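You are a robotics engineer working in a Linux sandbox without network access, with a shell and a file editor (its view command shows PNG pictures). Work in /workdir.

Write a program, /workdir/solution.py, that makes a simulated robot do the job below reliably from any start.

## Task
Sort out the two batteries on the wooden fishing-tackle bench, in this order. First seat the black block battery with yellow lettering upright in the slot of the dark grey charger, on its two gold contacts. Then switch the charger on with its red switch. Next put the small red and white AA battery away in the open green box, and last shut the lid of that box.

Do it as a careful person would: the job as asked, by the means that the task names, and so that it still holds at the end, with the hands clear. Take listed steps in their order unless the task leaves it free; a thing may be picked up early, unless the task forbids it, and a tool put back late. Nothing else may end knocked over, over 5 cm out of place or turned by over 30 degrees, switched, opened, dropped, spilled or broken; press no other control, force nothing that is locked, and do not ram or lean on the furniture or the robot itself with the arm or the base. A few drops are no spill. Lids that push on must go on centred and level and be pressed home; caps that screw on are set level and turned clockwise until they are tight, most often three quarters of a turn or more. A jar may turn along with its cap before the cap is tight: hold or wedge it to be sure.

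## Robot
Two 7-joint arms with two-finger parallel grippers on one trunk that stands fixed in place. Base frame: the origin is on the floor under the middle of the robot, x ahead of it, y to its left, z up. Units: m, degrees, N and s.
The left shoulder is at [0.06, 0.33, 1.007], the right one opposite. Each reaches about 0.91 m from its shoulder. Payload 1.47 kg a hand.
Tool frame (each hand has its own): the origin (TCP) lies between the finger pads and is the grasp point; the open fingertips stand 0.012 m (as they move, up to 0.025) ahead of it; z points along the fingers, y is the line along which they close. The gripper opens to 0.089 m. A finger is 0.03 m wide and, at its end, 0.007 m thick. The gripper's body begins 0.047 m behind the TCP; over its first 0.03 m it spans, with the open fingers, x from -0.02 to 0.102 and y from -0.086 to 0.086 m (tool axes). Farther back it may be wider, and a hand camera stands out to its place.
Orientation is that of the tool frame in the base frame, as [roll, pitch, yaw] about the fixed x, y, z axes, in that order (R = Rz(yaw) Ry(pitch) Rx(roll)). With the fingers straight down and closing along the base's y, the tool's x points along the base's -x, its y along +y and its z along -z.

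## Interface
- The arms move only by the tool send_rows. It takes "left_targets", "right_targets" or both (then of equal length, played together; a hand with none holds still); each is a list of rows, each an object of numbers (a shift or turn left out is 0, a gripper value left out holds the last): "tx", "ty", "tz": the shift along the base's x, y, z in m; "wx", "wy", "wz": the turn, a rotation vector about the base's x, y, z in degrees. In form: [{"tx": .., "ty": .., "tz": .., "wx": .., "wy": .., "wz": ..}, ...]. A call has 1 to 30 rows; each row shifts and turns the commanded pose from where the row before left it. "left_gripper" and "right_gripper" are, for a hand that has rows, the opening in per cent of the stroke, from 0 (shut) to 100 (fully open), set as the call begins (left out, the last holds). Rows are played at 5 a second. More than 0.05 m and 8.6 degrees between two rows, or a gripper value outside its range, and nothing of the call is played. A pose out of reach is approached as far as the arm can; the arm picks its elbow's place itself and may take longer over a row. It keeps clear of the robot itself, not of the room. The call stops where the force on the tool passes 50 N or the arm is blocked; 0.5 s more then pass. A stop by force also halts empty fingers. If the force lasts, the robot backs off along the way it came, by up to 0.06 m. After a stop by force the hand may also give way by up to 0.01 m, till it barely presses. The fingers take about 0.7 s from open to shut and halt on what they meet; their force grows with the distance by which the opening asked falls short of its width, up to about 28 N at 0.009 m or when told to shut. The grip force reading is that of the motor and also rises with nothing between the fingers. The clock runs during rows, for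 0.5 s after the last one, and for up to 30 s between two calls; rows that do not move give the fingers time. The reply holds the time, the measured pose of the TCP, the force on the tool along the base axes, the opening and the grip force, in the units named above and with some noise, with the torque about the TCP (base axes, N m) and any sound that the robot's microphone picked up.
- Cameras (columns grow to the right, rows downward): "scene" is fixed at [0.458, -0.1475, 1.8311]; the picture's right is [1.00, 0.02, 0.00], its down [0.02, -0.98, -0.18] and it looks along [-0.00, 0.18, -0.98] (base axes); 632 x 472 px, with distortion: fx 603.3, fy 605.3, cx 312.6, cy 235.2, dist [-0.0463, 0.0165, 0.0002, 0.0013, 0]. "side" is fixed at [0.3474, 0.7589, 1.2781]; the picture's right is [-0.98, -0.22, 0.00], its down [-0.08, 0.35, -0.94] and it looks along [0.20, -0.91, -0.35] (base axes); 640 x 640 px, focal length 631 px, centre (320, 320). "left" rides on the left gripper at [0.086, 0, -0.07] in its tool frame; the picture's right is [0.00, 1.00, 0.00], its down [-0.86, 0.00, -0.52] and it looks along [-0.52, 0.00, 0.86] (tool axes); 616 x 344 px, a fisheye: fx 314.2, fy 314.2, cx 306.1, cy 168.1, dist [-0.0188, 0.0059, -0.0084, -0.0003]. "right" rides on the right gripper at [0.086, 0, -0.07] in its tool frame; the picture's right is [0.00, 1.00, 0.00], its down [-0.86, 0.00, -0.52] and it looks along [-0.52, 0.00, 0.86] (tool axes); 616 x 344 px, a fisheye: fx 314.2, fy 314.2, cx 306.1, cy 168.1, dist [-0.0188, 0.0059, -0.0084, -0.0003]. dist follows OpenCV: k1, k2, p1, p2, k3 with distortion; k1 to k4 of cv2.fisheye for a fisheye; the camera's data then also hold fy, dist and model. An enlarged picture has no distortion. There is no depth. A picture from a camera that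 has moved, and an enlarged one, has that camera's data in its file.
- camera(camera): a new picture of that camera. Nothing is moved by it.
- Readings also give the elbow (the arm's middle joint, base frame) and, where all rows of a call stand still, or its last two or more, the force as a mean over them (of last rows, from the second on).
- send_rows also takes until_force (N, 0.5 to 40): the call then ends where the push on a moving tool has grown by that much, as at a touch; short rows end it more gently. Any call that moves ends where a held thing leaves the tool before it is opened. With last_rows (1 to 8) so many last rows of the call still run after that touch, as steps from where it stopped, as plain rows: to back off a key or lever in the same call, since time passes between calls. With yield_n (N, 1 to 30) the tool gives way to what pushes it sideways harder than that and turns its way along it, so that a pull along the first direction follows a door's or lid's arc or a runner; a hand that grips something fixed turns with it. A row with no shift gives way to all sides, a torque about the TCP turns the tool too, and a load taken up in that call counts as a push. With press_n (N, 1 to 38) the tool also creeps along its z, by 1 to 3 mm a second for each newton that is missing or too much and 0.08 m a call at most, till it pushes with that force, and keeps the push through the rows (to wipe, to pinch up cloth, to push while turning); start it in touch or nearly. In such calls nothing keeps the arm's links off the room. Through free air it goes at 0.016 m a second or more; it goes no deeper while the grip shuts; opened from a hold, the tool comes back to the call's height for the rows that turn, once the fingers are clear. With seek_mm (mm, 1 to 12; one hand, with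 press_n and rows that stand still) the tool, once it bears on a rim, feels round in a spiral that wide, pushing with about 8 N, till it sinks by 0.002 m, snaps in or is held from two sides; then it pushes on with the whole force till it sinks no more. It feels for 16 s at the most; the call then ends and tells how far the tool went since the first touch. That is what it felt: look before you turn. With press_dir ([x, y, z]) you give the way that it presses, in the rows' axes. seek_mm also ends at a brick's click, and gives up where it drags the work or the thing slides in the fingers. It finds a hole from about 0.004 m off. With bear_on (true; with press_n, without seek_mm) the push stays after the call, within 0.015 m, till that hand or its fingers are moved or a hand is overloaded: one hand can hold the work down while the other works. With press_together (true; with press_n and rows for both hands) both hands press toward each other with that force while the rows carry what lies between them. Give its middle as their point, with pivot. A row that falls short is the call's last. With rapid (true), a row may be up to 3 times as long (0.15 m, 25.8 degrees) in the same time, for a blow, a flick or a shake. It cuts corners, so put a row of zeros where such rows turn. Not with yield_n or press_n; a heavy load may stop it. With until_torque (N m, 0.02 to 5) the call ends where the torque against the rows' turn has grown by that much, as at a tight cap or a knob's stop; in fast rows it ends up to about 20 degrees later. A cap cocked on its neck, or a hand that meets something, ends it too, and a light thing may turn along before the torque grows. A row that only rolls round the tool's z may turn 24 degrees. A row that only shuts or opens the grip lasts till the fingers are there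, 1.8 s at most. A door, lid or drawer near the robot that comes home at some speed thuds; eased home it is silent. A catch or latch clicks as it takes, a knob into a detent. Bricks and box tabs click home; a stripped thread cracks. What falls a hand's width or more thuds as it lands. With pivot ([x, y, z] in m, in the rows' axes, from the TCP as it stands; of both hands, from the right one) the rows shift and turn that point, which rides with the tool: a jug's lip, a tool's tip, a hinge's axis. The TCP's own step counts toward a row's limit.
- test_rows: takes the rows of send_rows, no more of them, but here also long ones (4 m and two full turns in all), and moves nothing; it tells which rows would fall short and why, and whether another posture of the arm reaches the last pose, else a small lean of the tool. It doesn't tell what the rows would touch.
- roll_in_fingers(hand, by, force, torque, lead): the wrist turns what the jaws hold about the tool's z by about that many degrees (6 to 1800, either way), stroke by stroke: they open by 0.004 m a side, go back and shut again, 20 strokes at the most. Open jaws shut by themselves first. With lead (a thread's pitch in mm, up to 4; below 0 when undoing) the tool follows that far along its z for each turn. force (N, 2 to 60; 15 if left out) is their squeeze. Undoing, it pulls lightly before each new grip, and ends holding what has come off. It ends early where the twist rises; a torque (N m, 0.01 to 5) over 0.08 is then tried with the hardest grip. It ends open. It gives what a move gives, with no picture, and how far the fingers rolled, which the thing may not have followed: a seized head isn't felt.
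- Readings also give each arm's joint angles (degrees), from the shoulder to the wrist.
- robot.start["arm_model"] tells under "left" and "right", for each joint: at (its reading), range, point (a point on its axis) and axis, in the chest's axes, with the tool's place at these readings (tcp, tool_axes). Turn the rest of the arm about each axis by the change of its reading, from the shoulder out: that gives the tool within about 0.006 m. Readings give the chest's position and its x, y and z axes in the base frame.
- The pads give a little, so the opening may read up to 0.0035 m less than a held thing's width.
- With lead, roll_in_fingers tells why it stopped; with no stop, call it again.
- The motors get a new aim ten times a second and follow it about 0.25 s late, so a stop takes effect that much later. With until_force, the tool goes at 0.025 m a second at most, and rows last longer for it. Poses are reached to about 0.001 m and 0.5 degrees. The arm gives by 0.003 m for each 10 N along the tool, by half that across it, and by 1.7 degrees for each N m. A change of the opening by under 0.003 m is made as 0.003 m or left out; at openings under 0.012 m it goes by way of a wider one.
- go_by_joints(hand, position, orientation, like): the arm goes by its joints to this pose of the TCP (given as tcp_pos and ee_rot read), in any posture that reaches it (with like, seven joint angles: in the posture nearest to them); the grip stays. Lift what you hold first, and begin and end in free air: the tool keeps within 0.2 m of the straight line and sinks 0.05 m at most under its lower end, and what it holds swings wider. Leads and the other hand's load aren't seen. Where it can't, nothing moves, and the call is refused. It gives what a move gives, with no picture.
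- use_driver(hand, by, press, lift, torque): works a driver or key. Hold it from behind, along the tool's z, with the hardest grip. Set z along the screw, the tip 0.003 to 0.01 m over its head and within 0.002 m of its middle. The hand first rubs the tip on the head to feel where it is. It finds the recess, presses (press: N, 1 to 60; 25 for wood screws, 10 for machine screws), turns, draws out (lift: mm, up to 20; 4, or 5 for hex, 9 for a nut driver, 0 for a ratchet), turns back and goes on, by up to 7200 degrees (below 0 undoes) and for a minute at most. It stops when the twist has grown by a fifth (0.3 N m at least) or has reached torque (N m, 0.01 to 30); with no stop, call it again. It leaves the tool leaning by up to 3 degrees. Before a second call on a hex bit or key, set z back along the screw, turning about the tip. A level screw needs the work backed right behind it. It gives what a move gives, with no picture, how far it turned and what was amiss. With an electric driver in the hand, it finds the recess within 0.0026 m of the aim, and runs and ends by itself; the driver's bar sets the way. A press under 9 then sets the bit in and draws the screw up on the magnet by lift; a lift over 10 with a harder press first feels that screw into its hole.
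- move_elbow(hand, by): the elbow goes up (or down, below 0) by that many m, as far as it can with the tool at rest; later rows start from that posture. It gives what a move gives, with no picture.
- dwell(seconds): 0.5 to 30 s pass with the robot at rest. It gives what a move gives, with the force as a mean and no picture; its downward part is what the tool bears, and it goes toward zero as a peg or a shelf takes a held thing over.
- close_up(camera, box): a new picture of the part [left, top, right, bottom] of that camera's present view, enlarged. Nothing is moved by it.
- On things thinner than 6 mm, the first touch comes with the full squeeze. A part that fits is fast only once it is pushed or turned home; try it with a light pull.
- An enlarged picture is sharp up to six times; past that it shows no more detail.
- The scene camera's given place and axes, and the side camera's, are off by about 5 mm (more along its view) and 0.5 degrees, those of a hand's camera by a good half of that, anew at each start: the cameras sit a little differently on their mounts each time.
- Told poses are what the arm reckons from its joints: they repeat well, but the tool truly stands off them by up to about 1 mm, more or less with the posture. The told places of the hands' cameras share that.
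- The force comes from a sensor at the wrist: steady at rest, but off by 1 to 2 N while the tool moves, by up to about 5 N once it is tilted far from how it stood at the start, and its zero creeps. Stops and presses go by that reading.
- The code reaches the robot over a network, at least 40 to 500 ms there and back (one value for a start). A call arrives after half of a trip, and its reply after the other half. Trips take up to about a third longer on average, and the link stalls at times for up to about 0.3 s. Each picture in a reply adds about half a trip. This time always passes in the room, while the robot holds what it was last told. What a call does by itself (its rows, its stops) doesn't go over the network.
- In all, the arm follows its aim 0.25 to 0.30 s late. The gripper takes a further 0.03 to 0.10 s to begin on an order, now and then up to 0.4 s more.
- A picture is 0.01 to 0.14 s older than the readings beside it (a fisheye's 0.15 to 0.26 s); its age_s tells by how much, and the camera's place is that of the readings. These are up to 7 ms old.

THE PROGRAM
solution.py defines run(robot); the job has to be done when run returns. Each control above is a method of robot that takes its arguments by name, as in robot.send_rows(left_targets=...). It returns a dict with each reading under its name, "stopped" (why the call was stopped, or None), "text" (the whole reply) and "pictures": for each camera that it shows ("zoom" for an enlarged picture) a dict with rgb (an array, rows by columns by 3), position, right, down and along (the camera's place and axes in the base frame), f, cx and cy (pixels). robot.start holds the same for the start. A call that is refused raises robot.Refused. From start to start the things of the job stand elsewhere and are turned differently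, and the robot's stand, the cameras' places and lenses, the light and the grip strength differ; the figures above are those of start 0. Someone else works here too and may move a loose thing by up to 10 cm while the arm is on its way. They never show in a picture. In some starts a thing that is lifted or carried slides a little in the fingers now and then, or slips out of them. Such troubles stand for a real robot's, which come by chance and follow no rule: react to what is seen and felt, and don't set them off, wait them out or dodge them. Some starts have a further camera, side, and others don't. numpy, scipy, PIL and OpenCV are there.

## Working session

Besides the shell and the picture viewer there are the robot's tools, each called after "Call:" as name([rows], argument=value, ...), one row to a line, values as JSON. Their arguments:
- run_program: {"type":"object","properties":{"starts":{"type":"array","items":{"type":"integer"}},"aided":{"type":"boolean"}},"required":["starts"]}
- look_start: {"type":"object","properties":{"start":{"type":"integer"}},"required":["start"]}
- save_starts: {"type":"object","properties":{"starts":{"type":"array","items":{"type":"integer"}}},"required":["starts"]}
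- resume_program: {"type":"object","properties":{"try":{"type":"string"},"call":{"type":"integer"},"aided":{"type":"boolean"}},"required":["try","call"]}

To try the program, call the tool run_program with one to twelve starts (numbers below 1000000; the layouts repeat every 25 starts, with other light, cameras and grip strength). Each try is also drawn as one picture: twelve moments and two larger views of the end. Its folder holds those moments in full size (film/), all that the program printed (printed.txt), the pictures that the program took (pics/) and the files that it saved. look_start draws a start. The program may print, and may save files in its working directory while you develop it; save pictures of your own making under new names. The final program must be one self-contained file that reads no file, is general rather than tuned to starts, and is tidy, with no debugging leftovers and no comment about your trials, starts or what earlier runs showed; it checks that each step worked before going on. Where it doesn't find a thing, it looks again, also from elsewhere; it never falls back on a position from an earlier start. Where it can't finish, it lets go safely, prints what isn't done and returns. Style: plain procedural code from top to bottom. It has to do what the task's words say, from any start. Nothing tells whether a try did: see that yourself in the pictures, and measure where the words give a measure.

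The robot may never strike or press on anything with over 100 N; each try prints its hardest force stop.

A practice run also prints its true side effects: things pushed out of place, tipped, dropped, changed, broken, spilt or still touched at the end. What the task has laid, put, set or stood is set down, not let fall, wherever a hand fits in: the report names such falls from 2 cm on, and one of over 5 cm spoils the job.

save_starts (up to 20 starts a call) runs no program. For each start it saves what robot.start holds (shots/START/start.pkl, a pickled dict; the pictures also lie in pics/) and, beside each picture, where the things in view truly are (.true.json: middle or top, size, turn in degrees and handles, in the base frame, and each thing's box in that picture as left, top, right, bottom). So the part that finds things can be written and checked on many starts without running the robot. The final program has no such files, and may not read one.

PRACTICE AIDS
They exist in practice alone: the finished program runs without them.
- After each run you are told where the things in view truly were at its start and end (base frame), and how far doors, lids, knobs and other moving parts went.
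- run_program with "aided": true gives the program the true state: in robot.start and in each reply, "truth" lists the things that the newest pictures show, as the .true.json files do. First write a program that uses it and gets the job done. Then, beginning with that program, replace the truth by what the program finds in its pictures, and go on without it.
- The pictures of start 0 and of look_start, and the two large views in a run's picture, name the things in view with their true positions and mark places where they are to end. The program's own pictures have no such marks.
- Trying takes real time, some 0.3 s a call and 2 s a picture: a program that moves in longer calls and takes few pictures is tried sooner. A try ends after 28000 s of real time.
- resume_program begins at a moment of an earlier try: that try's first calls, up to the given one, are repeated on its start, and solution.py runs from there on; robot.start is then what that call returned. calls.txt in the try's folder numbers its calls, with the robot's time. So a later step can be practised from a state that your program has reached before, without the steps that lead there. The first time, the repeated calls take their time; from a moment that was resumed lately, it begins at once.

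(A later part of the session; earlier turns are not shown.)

```bash
cd /workdir; cat src/1_shapes.py src/2_see.py
```

```text
"""Seat the block battery in the charger, switch it on, put the AA cell in the box, shut the lid.

Every thing is a set of rounded boxes. The same boxes are fitted to the pictures, tell what hides
what, and keep the hands clear. A pose is a 4x4 matrix; a thing's origin is the middle of its
underside (the charger's lies under the middle of its slot).
"""
import itertools

import cv2
import numpy as np
from scipy import ndimage
from scipy.spatial.transform import Rotation

BENCH = 0.8
AREA = ((0.34, 0.95), (-0.45, 0.5))
BLOCK_SIZE = np.array([0.07, 0.045, 0.05])
CELL_SIZE = np.array([0.05, 0.0142, 0.0142])
SLOT_FLOOR, SLOT_RIM = 0.032, 0.048
ROCKER = np.array([-0.062, -0.035, 0.035])
BOX_FLOOR = 0.008
HINGE = np.array([0.0, 0.062, 0.058])
LID_LENGTH, LID_THICKNESS, LID_OPEN = 0.124, 0.008, 100.0
HANDS = ("left", "right")
BATTERIES = ("block", "cell")


# ---------------------------------------------------------------- geometry

def frame(position=(0, 0, 0), turn=(0, 0, 0)):
    """Poses from positions and rotation vectors in degrees; both may be arrays."""
    position, turn = np.broadcast_arrays(np.asarray(position, float), np.asarray(turn, float))
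    pose = np.zeros(position.shape[:-1] + (4, 4))
    rotation = Rotation.from_rotvec(np.radians(turn).reshape(-1, 3)).as_matrix()
    pose[..., :3, :3] = rotation.reshape(position.shape[:-1] + (3, 3))
    pose[..., :3, 3] = position
    pose[..., 3, 3] = 1
    return pose


def carry_points(pose, points):
    return np.asarray(points) @ np.swapaxes(pose[..., :3, :3], -1, -2) + pose[..., None, :3, 3]


def point_of(pose, point):
    return pose[..., :3, :3] @ np.asarray(point, float) + pose[..., :3, 3]


def shifted(pose, by):
    return frame(by) @ pose


def turn_between(a, b):
    """The rotation vector, in degrees about the base axes, that takes a to b."""
    return Rotation.from_matrix(b[..., :3, :3] @ np.swapaxes(a[..., :3, :3], -1, -2)).as_rotvec(degrees=True)


def gap(a, b):
    return np.linalg.norm(a[..., :3, 3] - b[..., :3, 3], axis=-1)


def part(middle, size, colour=None, rounding=0.0, within=np.eye(4)):
    return {"pose": within @ frame(middle), "half": np.asarray(size) / 2, "colour": colour, "rounding": rounding}


def placed(parts, pose):
    return [dict(p, pose=pose @ p["pose"]) for p in parts]


def lid_frame(angle):
    """The lid in the box's frame: it reaches from the hinge along -y, with its outside towards +z."""
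    return frame(HINGE, (-angle, 0, 0))


def shape(name, lid=LID_OPEN):
    """The parts of a thing in its own frame. Those without a colour are not fitted to pictures."""
    if name == "block":
        return [part((0, 0, BLOCK_SIZE[2] / 2), BLOCK_SIZE, "grey", 0.0045)]
    if name == "cell":
        return [part((0, 0, CELL_SIZE[2] / 2), CELL_SIZE, "cell", 0.006)]
    if name == "charger":
        return [part((-0.025, 0, 0.015), (0.13, 0.12, 0.03), "casing", 0.003),
                part((0, 0, 0.039), (0.061, 0.086, 0.018), "slot"),
                part(ROCKER, (0.03, 0.018, 0.008), "red", 0.002),
                part((-0.062, 0.02, 0.0305), (0.024, 0.055, 0.0002), "display"),
                part((0, 0.02, 0.0315), (0.02, 0.01, 0.0002), "contact"),
                part((0, -0.02, 0.0315), (0.02, 0.01, 0.0002), "contact")]
    if name == "box":
        top = lid_frame(lid)
        return [part((0, 0, 0.025), (0.12, 0.12, 0.05), "green", 0.002),
                part((0, -LID_LENGTH / 2, -LID_THICKNESS / 2), (0.124, LID_LENGTH, LID_THICKNESS), "green", 0.002, top),
                part((0, -0.097, 0.026), (0.021, 0.021, 0.014), "gold", 0.006, top)]
    return [part((0, 0, 0.18), (0.17, 0.17, 0.36), None, 0.08)]


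def fingertip(width):
    """How far the fingertips stand ahead of the TCP at this opening."""
    return -0.03 + np.sqrt(0.055 ** 2 - (width / 2 - 0.009) ** 2)


def hand_shape(width):
    """The parts of a hand in the tool's frame; the first two are its pads."""
    finger = ((0.0035, 0.017, (0.03, 0.007, 0.034)), (0.01, 0.027, (0.032, 0.006, 0.028)),
              (0.013, 0.047, (0.026, 0.026, 0.026)), (0.025, 0.075, (0.016, 0.046, 0.036)))
    parts = [part((0, side * (width / 2 + out), fingertip(width) - back), size)
             for out, back, size in finger for side in (-1, 1)]
    return parts + [part((0, 0, -0.07), (0.054, 0.104, 0.048)), part((0, 0, -0.135), (0.076, 0.104, 0.09)),
                    part((-0.044, 0, -0.102), (0.026, 0.04, 0.042)), part((0.06, 0, -0.108), (0.05, 0.012, 0.04)),
                    part((0.091, 0, -0.079), (0.036, 0.026, 0.04))]


def solids(name, pose, lid=LID_OPEN):
    """The parts that a hand can meet and that hide things: like the shape, but the box is hollow."""
    parts = shape(name, lid)
    if name == "box":
        parts[:1] = [part((0, 0.057, 0.025), (0.12, 0.006, 0.05), "green", 0, frame(turn=(0, 0, turn)))
                     for turn in (0, 90, 180, 270)]
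    return placed(parts, pose)


def obstacles(job, without=()):
    return [box for name, pose in job["things"].items() if name not in without
            for box in solids(name, pose, job["lid"])]


# ---------------------------------------------------------------- seeing

def project(picture, points):
    """Pixel columns and rows of points in the base frame."""
    local = (points - picture["position"]) @ np.array([picture["right"], picture["down"], picture["along"]]).T
    depth = np.maximum(local[..., 2], 1e-4)
    x, y = local[..., 0] / depth, local[..., 1] / depth
    radius = np.hypot(x, y) + 1e-9
    k = picture.get("dist")
    if picture.get("model") == "fisheye":
        angle = np.arctan(radius)
        scale = angle * np.polyval([k[3], k[2], k[1], k[0], 1], angle ** 2) / radius
    elif k is not None:
        scale = np.polyval([k[4], k[1], k[0], 1], np.minimum(radius, 1.5) ** 2)
    else:
        scale = 1.0
    return picture["cx"] + picture["f"] * x * scale, picture["cy"] + picture.get("fy", picture["f"]) * y * scale


def in_frame(picture, points):
    u, v = project(picture, points)
    rows, columns = picture["rgb"].shape[:2]
    return (u > 1) & (u < columns - 2) & (v > 1) & (v < rows - 2)


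def sample(image, picture, points):
    u, v = project(picture, np.atleast_2d(points))
    u, v = np.atleast_2d(u).astype(np.float32), np.atleast_2d(v).astype(np.float32)
    return cv2.remap(image, u, v, cv2.INTER_LINEAR, borderMode=cv2.BORDER_REPLICATE).reshape(points.shape[:-1])


def ramp(value, zero, one):
    return np.clip((value - zero) / (one - zero), 0, 1)


def colour_maps(rgb):
    """For each colour, how much each pixel looks like it, from ratios that shading leaves alone."""
    r, g, b = np.moveaxis(np.log(cv2.GaussianBlur(rgb.astype(np.float32), (0, 0), 0.8) + 6), -1, 0)
    warm, yellow = r - g, g - b
    red = ramp(warm - yellow, 0.15, 0.5)
    cool = ramp(yellow + 0.3 * warm, 0.7, 0.25)
    green = ramp(warm, 0.45, 0.15) * ramp(yellow - warm, 0.03, 0.17) * ramp(yellow, 0.75, 0.55)
    grey = cool * (1 - green) * (1 - red)
    white = cool * (1 - green) * ramp(g, np.log(55), np.log(95))
    gold = np.maximum(ramp(yellow - warm, 0.2, 0.45) * ramp(yellow, 0.3, 0.55), ramp(g, np.log(180), np.log(230)))
    return {"grey": grey, "casing": cool, "green": green, "red": red, "cell": np.maximum(red, white),
            "display": ramp(warm, 0.35, 0.15) * ramp(yellow - warm, -0.04, 0.1),
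            "gold": gold, "contact": np.maximum(gold, 1 - cool),
            "scarlet": ramp(warm - yellow, 0.6, 0.9), "blue": ramp(yellow, -0.15, -0.3) * ramp(warm, 0.0, -0.15),
            "wood": ramp(warm, 0.25, 0.38) * ramp(yellow, 0.3, 0.45), "light": g}


def colour_map(picture, colour, blur=0.0):
    if "maps" not in picture:
        picture["maps"] = colour_maps(picture["rgb"])
    key = (colour, round(2 * blur))
    if key not in picture["maps"]:
        plain = picture["maps"][colour].astype(np.float32)
        picture["maps"][key] = cv2.GaussianBlur(plain, (0, 0), key[1] / 2) if key[1] else plain
    return picture["maps"][key]


def points_in(pose, middle, size):
    """An even grid of points that fills a box in this frame."""
    ticks = np.linspace(-0.5, 0.5, 41)
    return carry_points(pose, middle + np.stack(np.meshgrid(ticks, ticks, ticks[::20]), -1).reshape(-1, 3) * size)


def share_of(picture, colour, points):
    return sample(colour_map(picture, colour), picture, points).mean()


def ray_depth(eye, points, box, grow=0.0):
    """Where the ray through each point enters the box, as a share of the point's distance (inf: never)."""
    inverse = np.linalg.inv(box["pose"])
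    start = point_of(inverse, eye)
    way = carry_points(inverse, points) - start + 1e-12
    a, b = (-box["half"] - grow - start) / way, (box["half"] + grow - start) / way
    enter, leave = np.minimum(a, b).max(-1), np.maximum(a, b).min(-1)
    return np.where((enter < leave) & (enter > 0), enter, np.inf)


def silhouette(eye, box):
    """Points on the outline of a rounded box as seen from the eye, their outward normals and lengths.

    A face seen nearly edge-on mirrors the bench, so each point comes with a second one at which the box's own
    colour is sure to begin.
    """
    inner = np.maximum(box["half"] - box["rounding"], 1e-4)
    local_eye = point_of(np.linalg.inv(box["pose"]), eye)
    axis, first, second, along = (g.ravel() for g in np.meshgrid(range(3), (-1, 1), (-1, 1), np.linspace(-0.9, 0.9, 8)))
    unit = np.eye(3)
    edge, one, two = unit[axis], first[:, None] * unit[(axis + 1) % 3], second[:, None] * unit[(axis + 2) % 3]
    points = (along[:, None] * edge + one + two) * inner
    view = (local_eye - points) / np.linalg.norm(local_eye - points, axis=1, keepdims=True)
    facing = np.array([np.sum(view * one, 1), np.sum(view * two, 1)])
    keep = (facing[0] > 0) != (facing[1] > 0)
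    normals = np.cross(edge, view)
    foreshortening = np.linalg.norm(normals, axis=1) + 1e-9
    normals *= (np.sign(np.sum(normals * (one + two), 1)) / foreshortening)[:, None]
    sure, front = points.copy(), np.abs(local_eye).argmax()
    sure[facing.max(0) < 0.3, front] = np.sign(local_eye[front]) * inner[front]
    points, sure = (carry_points(box["pose"], p + box["rounding"] * normals)[keep] for p in (points, sure))
    return points, sure, (normals @ box["pose"][:3, :3].T)[keep], (box["half"][axis] * foreshortening)[keep]


LOOKS_LIKE = {"grey": ("grey", "casing", "slot"), "casing": ("grey", "slot"), "green": ("green",),
              "cell": ("red", "display")}
SHARE = {"grey": 1, "cell": 1, "green": 3, "casing": 2, "red": 1, "display": 1, "gold": 0.7, "contact": 0.7}


def outline(picture, parts, pose, others, band):
    """Pairs of points just inside and outside each part's outline, weighted where they can be told apart."""
    eye, own, pairs = picture["position"], placed(parts, pose), []
    for box in own:
        if box["colour"] not in SHARE:
            continue
        points, sure, normals, lengths = silhouette(eye, box)
        inside, outside = sure - min(band, np.median(box["half"])) * normals, points + band * normals
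        seen = in_frame(picture, inside) & in_frame(picture, outside)
        for other in others + picture.get("hand", []):
            alike = other["colour"] in LOOKS_LIKE.get(box["colour"], ())
            for side in (inside, outside):
                seen &= ray_depth(eye, side, other, 0.002) > (1e6 if alike else 1)
        for other in own:
            if other is not box and other["colour"] in LOOKS_LIKE.get(box["colour"], ()):
                seen &= np.isinf(ray_depth(eye, outside, other))
            elif other is not box and other["colour"] == "green":
                seen &= ray_depth(eye, inside, other) > 1
        weights = SHARE[box["colour"]] * lengths / lengths.sum()
        pairs.append((box["colour"], inside[seen], outside[seen], weights[seen], weights.sum()))
    return pairs


def contrast(picture, pairs, moves, blur):
    """For each rigid move of the outline, how well it parts its colours from the rest (0 to 1)."""
    total = np.zeros(len(moves))
    for colour, inside, outside, weights, _ in pairs:
        if len(weights):
            image = colour_map(picture, colour, blur)
            step = sample(image, picture, carry_points(moves, inside)) - sample(image, picture, carry_points(moves, outside))
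            total += step @ weights
    return total / max(sum(p[3].sum() for p in pairs), min(0.45 * sum(p[4] for p in pairs), 2))


def pixel_size(picture, pose):
    return np.linalg.norm(pose[:3, 3] - picture["position"]) / picture["f"]


def match(picture, parts, pose, others):
    band = max(0.003, 2 * pixel_size(picture, pose))
    return contrast(picture, outline(picture, parts, pose, others, band), np.eye(4)[None], 0)[0]


def refine(picture, parts, pose, others, reach=0.004, free=(1, 1, 0, 0, 0, 1)):
    """Shift and turn the pose, in ever finer steps, onto the outline in the picture. Gives pose and match."""
    random = np.random.default_rng(0)
    pixel = pixel_size(picture, pose)
    lever = np.linalg.norm(parts[0]["half"])
    while reach > max(0.0002, 0.2 * pixel):
        band = max(reach, 1.2 * pixel, 0.0008)
        pairs = outline(picture, parts, pose, others, band)
        centre = pose @ parts[0]["pose"]
        mean, spread = np.zeros(6), reach * np.array(free) * np.repeat([1, np.degrees(0.7 / lever)], 3)
        for scale in (1, 0.6, 0.4):
            trials = mean + scale * spread * random.standard_normal((250, 6))
            moves = centre @ frame(trials[:, :3], trials[:, 3:]) @ np.linalg.inv(centre)
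            mean = trials[np.argsort(-contrast(picture, pairs, moves, 0.6 * band / pixel))[:15]].mean(0)
        pose = centre @ frame(mean[:3], mean[3:]) @ np.linalg.inv(centre) @ pose
        reach *= 0.55
    return pose, match(picture, parts, pose, others)


def bench_grid(height, step=0.004):
    x, y = np.meshgrid(np.arange(*AREA[0], step), np.arange(*AREA[1], step), indexing="ij")
    return np.stack([x, y, np.full_like(x, BENCH + height)], -1)


def patches(picture, colour, height, radius, others, count):
    """The places on the bench where a patch of about this radius stands out most in this colour."""
    grid = bench_grid(height)
    image = sample(colour_map(picture, colour), picture, grid) * in_frame(picture, grid)
    for other in others + picture.get("hand", []):
        alike = other["colour"] in LOOKS_LIKE.get(colour, ())
        image *= ray_depth(picture["position"], grid.reshape(-1, 3), other, 0.003).reshape(image.shape) > (1e6 if alike else 1)
    blur = 0.7 * radius / 0.004
    response = ndimage.gaussian_filter(image, blur) - ndimage.gaussian_filter(image, 2 * blur)
    peaks = (response == ndimage.maximum_filter(response, int(3 * blur) | 1)) & (response > 0.02)
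    return grid[peaks][np.argsort(-response[peaks])[:count], :2]


# colour, height and radius of the patch that gives a thing away; how far off it may lie; the turns to try
SEARCH = {"charger": ("casing", 0.03, 0.06, 0.04, range(0, 360, 10)),
          "box": ("green", 0.05, 0.06, 0.07, range(0, 360, 10)),
          "block": ("grey", 0.03, 0.03, 0.025, range(0, 180, 15)),
          "cell": ("red", 0.007, 0.012, 0.016, range(0, 180, 15))}


def search(picture, name, parts, others):
    """The best pose of a thing anywhere on the bench, and its match."""
    colour, height, radius, spread, yaws = SEARCH[name]
    steps = np.linspace(-spread, spread, 13)
    moves = frame([(x, y, 0) for x in steps for y in steps])
    band = max(steps[1] - steps[0], 0.004)
    guesses = []
    for spot in patches(picture, colour, height, radius, others, 4):
        for yaw in yaws:
            pose = frame((*spot, BENCH), (0, 0, yaw))
            pose[:2, 3] += spot - point_of(pose, parts[0]["pose"][:3, 3])[:2]
            pairs = outline(picture, parts, pose, others, band)
            scores = contrast(picture, pairs, moves, 0.5 * band / pixel_size(picture, pose))
            guesses.append((scores.max(), moves[scores.argmax()] @ pose))
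    guesses.sort(key=lambda guess: -guess[0])
    fits = [refine(picture, parts, pose, others, 0.7 * band) for _, pose in guesses[:5]]
    return max(fits, key=lambda fit: fit[1], default=(None, 0.0))


def find_lantern(pictures):
    """The place where the lantern's blue foot, side tubes and cap show in most pictures, or None."""
    ring = [(0.04 * np.cos(a), 0.04 * np.sin(a), 0.04) for a in np.arange(8) * np.pi / 4]
    tubes = [(0, y, z) for y in (-0.075, 0.075) for z in (0.1, 0.15, 0.2)]
    cap = [(0, 0, z) for z in (0.25, 0.27, 0.29, 0.31)]
    x, y = np.meshgrid(np.arange(*AREA[0], 0.01), np.arange(-0.65, 0.65, 0.01))
    places = np.stack([x.ravel(), y.ravel(), np.full(x.size, BENCH)], -1)
    points = places[:, None] + np.array(ring + tubes + cap)
    votes = [(sample(colour_map(p, "blue", 3), p, points) * in_frame(p, points)).mean(1) for p in pictures]
    total = np.sqrt(votes).sum(0)
    return frame(places[total.argmax()]) if total.max() > 0.5 else None


def lens_error(pictures, tool, width):
    """How far the pads seem off their place in the tool's frame, from pictures with other things behind them."""
    steady = dict(pictures[0], maps={"casing": np.min([colour_map(p, "casing") for p in pictures], 0)})
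    parts = hand_shape(width)
    pads = [dict(pad, colour="casing", rounding=0.001) for pad in parts[:2]]
    fit, score = refine(steady, pads, tool, placed(parts[2:], tool), 0.005, (1, 1, 1, 0, 0, 0))
    error = point_of(np.linalg.inv(tool), fit[:3, 3])
    return error if score > 0.5 and np.linalg.norm(error) < 0.025 else np.zeros(3)


def bare_wood(picture):
    """Places on the bench and how far plain wood reaches around each."""
    grid = bench_grid(0)
    light = sample(colour_map(picture, "light"), picture, grid)
    edges = ndimage.gaussian_gradient_magnitude(light, 1) > 0.12
    wood = (sample(colour_map(picture, "wood"), picture, grid) > 0.5) & in_frame(picture, grid) & ~edges
    wood[[0, -1]] = wood[:, [0, -1]] = False
    room = ndimage.distance_transform_edt(wood) * 0.004
    return grid[::5, ::5].reshape(-1, 3), room[::5, ::5].ravel()
```

```bash
cd /workdir; cat src/3_plan.py
```

```text
# ---------------------------------------------------------------- planning

DOWN = frame(turn=(180, 0, 0))
ENOUGH, AMPLE = 0.03, 0.011


def heading(job, hand, position):
    way = position - job["arms"][hand]["points"][0]
    return np.degrees(np.arctan2(way[..., 1], way[..., 0]))


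def to_coordinates(job, hand, pose):
    """A tool pose as place, lean and turn, the turn counted so that it never passes the wrist's stop."""
    axis = np.cross([0, 0, -1], pose[..., :3, 2])
    sine = np.linalg.norm(axis, axis=-1, keepdims=True) + 1e-9
    lean = axis / sine * np.degrees(np.arctan2(sine, -pose[..., 2:3, 2]))
    upright = frame(turn=-lean) @ pose
    ahead = heading(job, hand, pose[..., :3, 3])
    yaw = ahead + (np.degrees(np.arctan2(upright[..., 1, 0], upright[..., 0, 0])) - ahead + 180) % 360 - 180
    return np.concatenate([pose[..., :3, 3], lean[..., :2], yaw[..., None]], -1)


def from_coordinates(c):
    c = np.asarray(c, float)
    zero = np.zeros_like(c[..., :1])
    lean, turn = np.concatenate([c[..., 3:5], zero], -1), np.concatenate([zero, zero, c[..., 5:]], -1)
    return frame(c[..., :3], lean) @ frame(turn=turn) @ DOWN


def interpolate(job, hand, poses, step=0.03, turn=7.0):
    """Poses along the way through these, at most a step and a turn apart, without the first."""
    stations, between = to_coordinates(job, hand, np.array(poses)), []
    for a, b in zip(stations, stations[1:]):
        count = max(np.linalg.norm(b[:3] - a[:3]) / step, np.linalg.norm(b[3:] - a[3:]) / turn)
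        between += list(np.linspace(a, b, int(count) + 2)[1:])
    return from_coordinates(between)


def read_arm(start, hand):
    model, chest = start["arm_model"][hand], np.array(start["chest position"])
    tool = frame(chest + model["tcp"])
    tool[:3, :3] = np.array(model["tool_axes"]).T
    axes = np.array(model["axis"])
    return {"at": np.array(model["at"]), "range": np.array(model["range"]), "points": chest + model["point"],
            "axes": axes / np.linalg.norm(axes, axis=1, keepdims=True), "tool": tool}


def arm_at(arm, joints):
    """The tool's pose and each joint's place and axis, for many sets of joint angles."""
    pose, points, axes = np.tile(np.eye(4), (len(joints), 1, 1)), [], []
    for point, axis, angle in zip(arm["points"], arm["axes"], (joints - arm["at"]).T):
        points.append(point_of(pose, point))
        axes.append(pose[:, :3, :3] @ axis)
        pose = pose @ frame(point, angle[:, None] * axis) @ frame(-point)
    return pose @ arm["tool"], np.stack(points, 1), np.stack(axes, 1)


def solve_arm(job, hand, poses):
    """Elbow-up joint angles for many tool poses, and whether each is reached with room to spare."""
    arm = job["arms"][hand]
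    ahead = heading(job, hand, poses[:, :3, 3])
    joints = np.tile([0.0, 10, 0, 90, 0, 70, 0], (len(poses), 1))
    joints[:, 0] = ahead * np.sign(arm["axes"][0, 2])
    joints[:, 6] = (to_coordinates(job, hand, poses)[:, 5] - ahead) * np.sign(arm["axes"][6, 2])
    for _ in range(14):
        tool, points, axes = arm_at(arm, joints)
        miss = np.hstack([poses[:, :3, 3] - tool[:, :3, 3], 0.3 * np.radians(turn_between(tool, poses))])
        jacobian = np.concatenate([np.cross(axes, tool[:, None, :3, 3] - points), 0.3 * axes], -1)
        jacobian[:, 2] = 0
        normal = np.swapaxes(jacobian, 1, 2) @ jacobian + 2e-4 * np.eye(6)
        change = np.degrees(jacobian @ np.linalg.solve(normal, miss[..., None]))[..., 0]
        joints += change / np.maximum(1, np.abs(change).max(1, keepdims=True) / 25)
    inside = np.all((joints > arm["range"][:, 0] + 12) & (joints < arm["range"][:, 1] - 12), 1)
    easy = (joints[:, 3] > 38) & (np.abs(joints[:, 4]) < 100) & (joints[:, 5] > 8) & (joints[:, 5] < 140)
    return joints, inside & easy & (np.linalg.norm(miss, axis=1) < 0.002)


def surface_points(parts, spacing=0.012):
    clouds = []
    for box in parts:
        ticks = [np.linspace(-h, h, int(2 * h / spacing) + 2) for h in box["half"]]
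        points = np.stack(np.meshgrid(*ticks), -1).reshape(-1, 3)
        clouds.append(carry_points(box["pose"], points[np.any(np.isclose(np.abs(points), box["half"]), 1)]))
    return np.vstack(clouds)


def distance_to(boxes, points):
    flat = np.ascontiguousarray(points.reshape(-1, 3).T, dtype=np.float32)
    distance = np.full(flat.shape[1], np.inf, np.float32)
    for box in boxes:
        inverse = np.linalg.inv(box["pose"]).astype(np.float32)
        over = np.abs(inverse[:3, :3] @ flat + inverse[:3, 3:]) - np.float32(box["half"] - box["rounding"])[:, None]
        outside = np.sqrt(np.sum(np.maximum(over, 0) ** 2, 0))
        distance = np.minimum(distance, outside + np.minimum(over.max(0), 0) - box["rounding"])
    return distance.reshape(points.shape[:-1])


def clearance(job, hand, poses, width, boxes, held=()):
    """For each tool pose, the room left around hand, load and forearm; -1 where it is out of reach."""
    flat = poses.reshape(-1, 4, 4)
    joints, reached = solve_arm(job, hand, flat)
    room = np.full(len(flat), -1.0)
    if reached.any():
        _, points, axes = arm_at(job["arms"][hand], joints[reached])
        forearm = axes[:, 4] * np.sign(np.sum(axes[:, 4] * (points[:, 3] - points[:, 5]), 1, keepdims=True))
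        links = points[:, 5:6] + np.linspace(0, 0.33, 12)[:, None] * forearm[:, None]
        wrist = carry_points(flat[reached], [(0, 0, z) for z in (-0.19, -0.22, -0.25, -0.28)])
        cloud = surface_points(hand_shape(width) + list(held))
        body = carry_points(flat[reached], cloud[cloud[:, 2] < -0.06])
        room[reached] = np.min([distance_to(boxes, carry_points(flat[reached], cloud)).min(1),
                                distance_to(boxes, links).min(1) - 0.065, distance_to(boxes, wrist).min(1) - 0.045,
                                body[..., 2].min(1) - BENCH - 0.025], 0)
    return np.minimum(room, ENOUGH).reshape(poses.shape[:-2])


def awkwardness(job, hand, poses):
    """A small cost, in metres of clearance, for a stretched arm and a bent or twisted wrist."""
    joints, _ = solve_arm(job, hand, poses.reshape(-1, 4, 4))
    cost = (joints[:, 4] / 100) ** 2 + (joints[:, 6] / 160) ** 2 + 3 * ramp(joints[:, 3], 72, 38) + ramp(joints[:, 5], 30, 8)
    return 0.002 * cost.reshape(poses.shape[:-2])


def route(job, hand, start, goal, width, boxes, held=()):
    """The shortest clear way between two tool poses; a load is kept low. None if there is none."""
    ends = clearance(job, hand, np.array([start, goal]), width, boxes, held)
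    a, b = to_coordinates(job, hand, np.array([start, goal]))
    across = np.cross(b[:3] - a[:3], [0, 0, 1])
    across /= np.linalg.norm(across) + 1e-9
    ways = [[a, b]]
    for height, aside, (first, second), turn in itertools.product(
            np.arange(min(a[2], b[2]), 1.16, 0.035), (0, -0.06, 0.06, -0.12, 0.12, -0.18, 0.18),
            ((0, 1), (0.25, 0.75), (0.4, 1), (0, 0.6)), ((0, 1), (0, 0), (1, 1), (0.5, 0.5))):
        stops = [np.concatenate([a[:3] + share * (b[:3] - a[:3]) + aside * across, a[3:] + t * (b[3:] - a[3:])])
                 for share, t in zip((first, second), turn)]
        for stop in stops:
            stop[2] = height
        ways.append([a, *stops, b])

    def cost(way):
        way = np.array(way)
        lengths = np.linalg.norm(np.diff(way * [1, 1, 1, 0.001, 0.001, 0.001], axis=0), axis=1)
        return lengths @ (1 + (25 if held else 0) * ((way[1:, 2] + way[:-1, 2]) / 2 - min(a[2], b[2])))

    ways.sort(key=cost)
    best, best_margin = None, -0.015
    for first in range(0, len(ways), 24):
        paths = [interpolate(job, hand, from_coordinates(way), 0.025, 12) for way in ways[first:first + 24]]
        poses = np.concatenate(paths)
        wanted = np.minimum(np.where(ends[0] < -0.5, 0.022, ends[0]) - 0.002 + 0.2 * gap(poses, start),
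                            ends[1] - 0.002 + 0.2 * gap(poses, goal))
        margins = clearance(job, hand, poses, width, boxes, held) - np.minimum(wanted, 0.022)
        margins[gap(poses, start) < 0.01] = 0
        for way, margin in zip(ways[first:], np.split(margins, np.cumsum([len(p) for p in paths])[:-1])):
            if margin.min() >= 0:
                return list(from_coordinates(way))[1:]
            if margin.min() > best_margin:
                best, best_margin = list(from_coordinates(way))[1:], margin.min()
        if best is not None and first >= 480:
            break
    return best


def grasp(yaw, tilt, across, lowest, back):
    """A tool pose in a thing's frame: leaning about the closing line, with the fingers' lowest corner at a height."""
    angle = np.radians(tilt)
    height = lowest + fingertip(across) * np.cos(angle) + 0.015 * abs(np.sin(angle))
    return frame(turn=(0, 0, yaw)) @ frame((-back, 0, height), (0, -tilt, 0)) @ DOWN


def grasps(name):
    """The ways to take a thing: tool pose in its frame, width held, openings to take and leave it, and a cost."""
    ways = []
    if name == "block":
        for yaw, tilt, shift in itertools.product((0, 90, 180, 270), (-40, -30, -15, 0, 15, 25, 30, 35, 40, 45, 55, 65), (0, 0.014)):
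            across = BLOCK_SIZE[0 if yaw % 180 else 1]
            back = 0.008 * np.sin(np.radians(tilt)) + shift * np.sign(tilt)
            opening = min(across + 0.024, 0.0887)
            if not (shift and (yaw % 180 or not tilt)):
                ways.append({"pose": grasp(yaw, tilt, across, 0.021, back), "across": across, "take": opening,
                             "leave": opening, "cost": 0.0001 * abs(tilt - 33) + 0.3 * shift})
    else:
        for yaw, tilt in itertools.product((0, 180), (-20, -10, 0, 10, 20, 30)):
            angle = np.radians(tilt)
            back = 0.025 * np.sin(angle) - np.sign(tilt) * np.interp(abs(tilt), (10, 20, 30), (0, 0.007, 0.009))
            ways.append({"pose": grasp(yaw, tilt, CELL_SIZE[1], 0.002, back), "across": CELL_SIZE[1],
                         "take": 0.034, "leave": 0.024, "cost": 0.00025 * abs(tilt)})
    return ways


def backed_off(poses, distance, slant):
    """Tool poses moved away from the work: straight up (slant 0) or back along the fingers (slant 1)."""
    way = np.array([0, 0, 1 - slant]) - slant * poses[..., :3, 2]
    return shifted(poses, distance * way / way[..., 2:])


def access(job, hand, name, poses, boxes, purpose):
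    """For each pose of a thing and each grasp: the clearance on the way in, its merit, and the best slant."""
    ways, slants = grasps(name), (0, 1) if purpose == "take" else (0,)
    tools = np.asarray(poses)[:, None] @ np.array([way["pose"] for way in ways])
    rooms = np.zeros((len(slants),) + tools.shape[:2])
    for opening in {way[purpose] for way in ways}:
        which = np.array([way[purpose] == opening for way in ways])
        for i, slant in enumerate(slants):
            line = np.array([backed_off(tools[:, which], d, slant) for d in (0, 0.025, 0.05, 0.08)])
            rooms[i][:, which] = clearance(job, hand, line, opening, boxes).min(0)
    room = rooms.max(0)
    merit = np.minimum(room, 0.02) - awkwardness(job, hand, tools) - [way["cost"] for way in ways]
    return room, np.where(room > 0.003, merit, -1), np.array(slants)[rooms.argmax(0)]


def plan_transfer(job, name, pose, goals, around_goal):
    """The best way for one hand to bring a thing from this pose to one of the goals, or None."""
    best = None
    for hand in HANDS:
        room, merit, slant = (v[0] for v in access(job, hand, name, [pose], obstacles(job, [name]), "take"))
        if merit.max() < -0.5:
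            continue
        goal_room, goal_merit, _ = access(job, hand, name, goals, around_goal, "leave")
        total = merit + goal_merit
        goal, way = np.unravel_index(total.argmax(), total.shape)
        if total.max() > -0.5 and (best is None or total.max() > best["merit"]):
            best = dict(grasps(name)[way], hand=hand, goal=goals[goal], slant=slant[way], merit=total.max(),
                        room=min(room[way], goal_room[goal, way]))
    return best


def free_places(job, name, near):
    """Some places on the bare bench, apart from one another, where a thing can be stood; the handiest first."""
    places, wood = job["bare"]
    free = np.minimum(wood + 0.03, distance_to(obstacles(job, [name]), places + (0, 0, 0.03)))
    handy = np.linalg.norm(places[:, :2] - (0.54, 0.03), axis=1)
    order = np.argsort(handy + 0.3 * np.linalg.norm(places - near, axis=1) - 3 * np.minimum(free, 0.12))
    chosen = []
    for place in places[order][free[order] > 0.075]:
        if len(chosen) < 6 and all(np.linalg.norm(place - other) >= 0.05 for other in chosen):
            chosen.append(place)
    return chosen


def plan_delivery(job, name, goals, around_goal):
    """A transfer straight to a goal if there is room for it, else to a free spot from where there is.

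    What is in its holder already sits badly there, and is always stood on the bench first.
    """
    pose, boxes = job["things"][name], obstacles(job, [name])
    best = None if name in job["stowed"] else plan_transfer(job, name, pose, goals, around_goal)
    best = best and dict(best, final=True)
    if best and best["room"] >= AMPLE:
        return best
    onward = [access(job, hand, name, goals, around_goal, "leave")[0].max(0) for hand in HANDS]
    for place in free_places(job, name, pose[:3, 3]):
        spots = frame(place, [(0, 0, yaw) for yaw in range(0, 360, 20)])
        later = np.max([np.minimum(access(job, hand, name, spots, boxes, "take")[0], room).max(1)
                        for hand, room in zip(HANDS, onward)], 0)
        good = later > max(0.003, min(later.max() - 0.002, 0.02))
        plan = good.any() and plan_transfer(job, name, pose, spots[good], boxes)
        if plan and (not best or min(plan["room"], later.max()) > best["room"] + 0.003):
            best = dict(plan, final=False, room=min(plan["room"], later.max()))
        if best and best["room"] >= AMPLE:
            break
    return best


def slot_poses(job):
    return job["things"]["charger"] @ frame((0, 0, SLOT_FLOOR), [(0, 0, 90), (0, 0, -90)])


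def box_poses(job):
    return job["things"]["box"] @ np.array([frame((0, y, BOX_FLOOR), (0, 0, yaw))
                                            for y in (0, -0.015) for yaw in range(0, 360, 15)])


def tip_at(tool, point):
    """The tool pose, turned like this one, that puts the lowest edge of the shut fingertips on a point."""
    corners = carry_points(tool, [(x, y, fingertip(0)) for x in (-0.014, 0.014) for y in (-0.007, 0.007)])
    lowest = corners[:, 2].min()
    middle = corners[corners[:, 2] < lowest + 0.002].mean(0)
    return shifted(tool, np.asarray(point) - (middle[0], middle[1], lowest))


def best_of(options, what):
    merit, *choice = max(options, key=lambda option: option[0])
    if merit <= -1:
        raise RuntimeError(f"{what} is out of reach")
    return choice


def plan_rocker(job):
    """The hand, and its pose in the charger's frame, for touching the raised end of the rocker."""
    options = []
    for hand, yaw, lean in itertools.product(HANDS, (-90, 90), (20, 25, 30, 35)):
        tool = tip_at(frame(turn=(0, -lean, 0)) @ frame(turn=(0, 0, yaw)) @ DOWN, ROCKER + (0.0085, 0, 0.0055))
        line = shifted(job["things"]["charger"] @ tool, [(0, 0, up) for up in (-0.004, 0.03, 0.06)])
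        room = clearance(job, hand, line, 0, obstacles(job, ["charger"])).min()
        merit = min(room, 0.012) - awkwardness(job, hand, line).max() - 0.0001 * abs(lean - 25)
        options.append((merit if room > 0.003 else -1, hand, tool))
    return best_of(options, "the switch")


CAGE = 0.05


def cage_pose(angle, offset, yaw, forward, sideways):
    """A tool pose in the box's frame with the lid's edge between the fingers, resting on the front one."""
    lean = forward * ramp(angle, 80, 30)
    tool = frame(turn=(lean, 0, 0)) @ frame(turn=(0, sideways, 0)) @ frame(turn=(0, 0, yaw)) @ DOWN
    front = -np.sign(tool[1, 1]) * CAGE / 2
    tip = min((point_of(tool, (x, front, fingertip(CAGE))) for x in (0, -0.015, 0.015)), key=lambda p: round(p[2], 4))
    a, b = np.radians(min(angle, 60)), np.radians(lean)
    under_rear_finger = CAGE * (np.sin(b) + np.cos(b) * np.tan(a)) - LID_THICKNESS / np.cos(a) - 0.003
    depth = min(0.017, under_rear_finger, LID_LENGTH * np.sin(a) - 0.004)
    edge = point_of(lid_frame(angle), (offset, -LID_LENGTH, -LID_THICKNESS))
    target = edge + depth * np.array([0, np.tan(b), -1])
    tip[0] = point_of(tool, (0, 0, fingertip(CAGE)))[0]
    return shifted(tool, target - tip)


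def plan_lid(job):
    """The hand, and its poses in the box's frame, for taking the lid's edge and lowering it."""
    box, options = job["things"]["box"], []
    angles = [LID_OPEN - 9, *range(85, 0, -5)]
    for offset, yaw, forward, sideways in itertools.product((-0.036, 0.036), (0, 180), (20, 10, 0, -10), (0, -15, 15, -30, 30)):
        arc = np.array([cage_pose(angle, offset, yaw, forward, sideways) for angle in angles])
        line = box @ np.concatenate([[shifted(arc[0], (0, 0, 0.04))], arc[::3], arc[-1:]])
        knob = solids("box", box, 30)[-1:]
        past_knob = distance_to(knob, carry_points(box @ cage_pose(30, offset, yaw, forward, sideways),
                                                   surface_points(hand_shape(CAGE)))).min()
        for hand in HANDS:
            room = clearance(job, hand, line, CAGE, obstacles(job, ["box", "cell"])).min()
            merit = min(room, 0.025) + min(past_knob, 0.008) + 0.0003 * forward - 0.0002 * abs(sideways)
            options.append((merit - awkwardness(job, hand, line).max() if room > 0.008 else -1, hand, arc))
    return best_of(options, "the lid")
```

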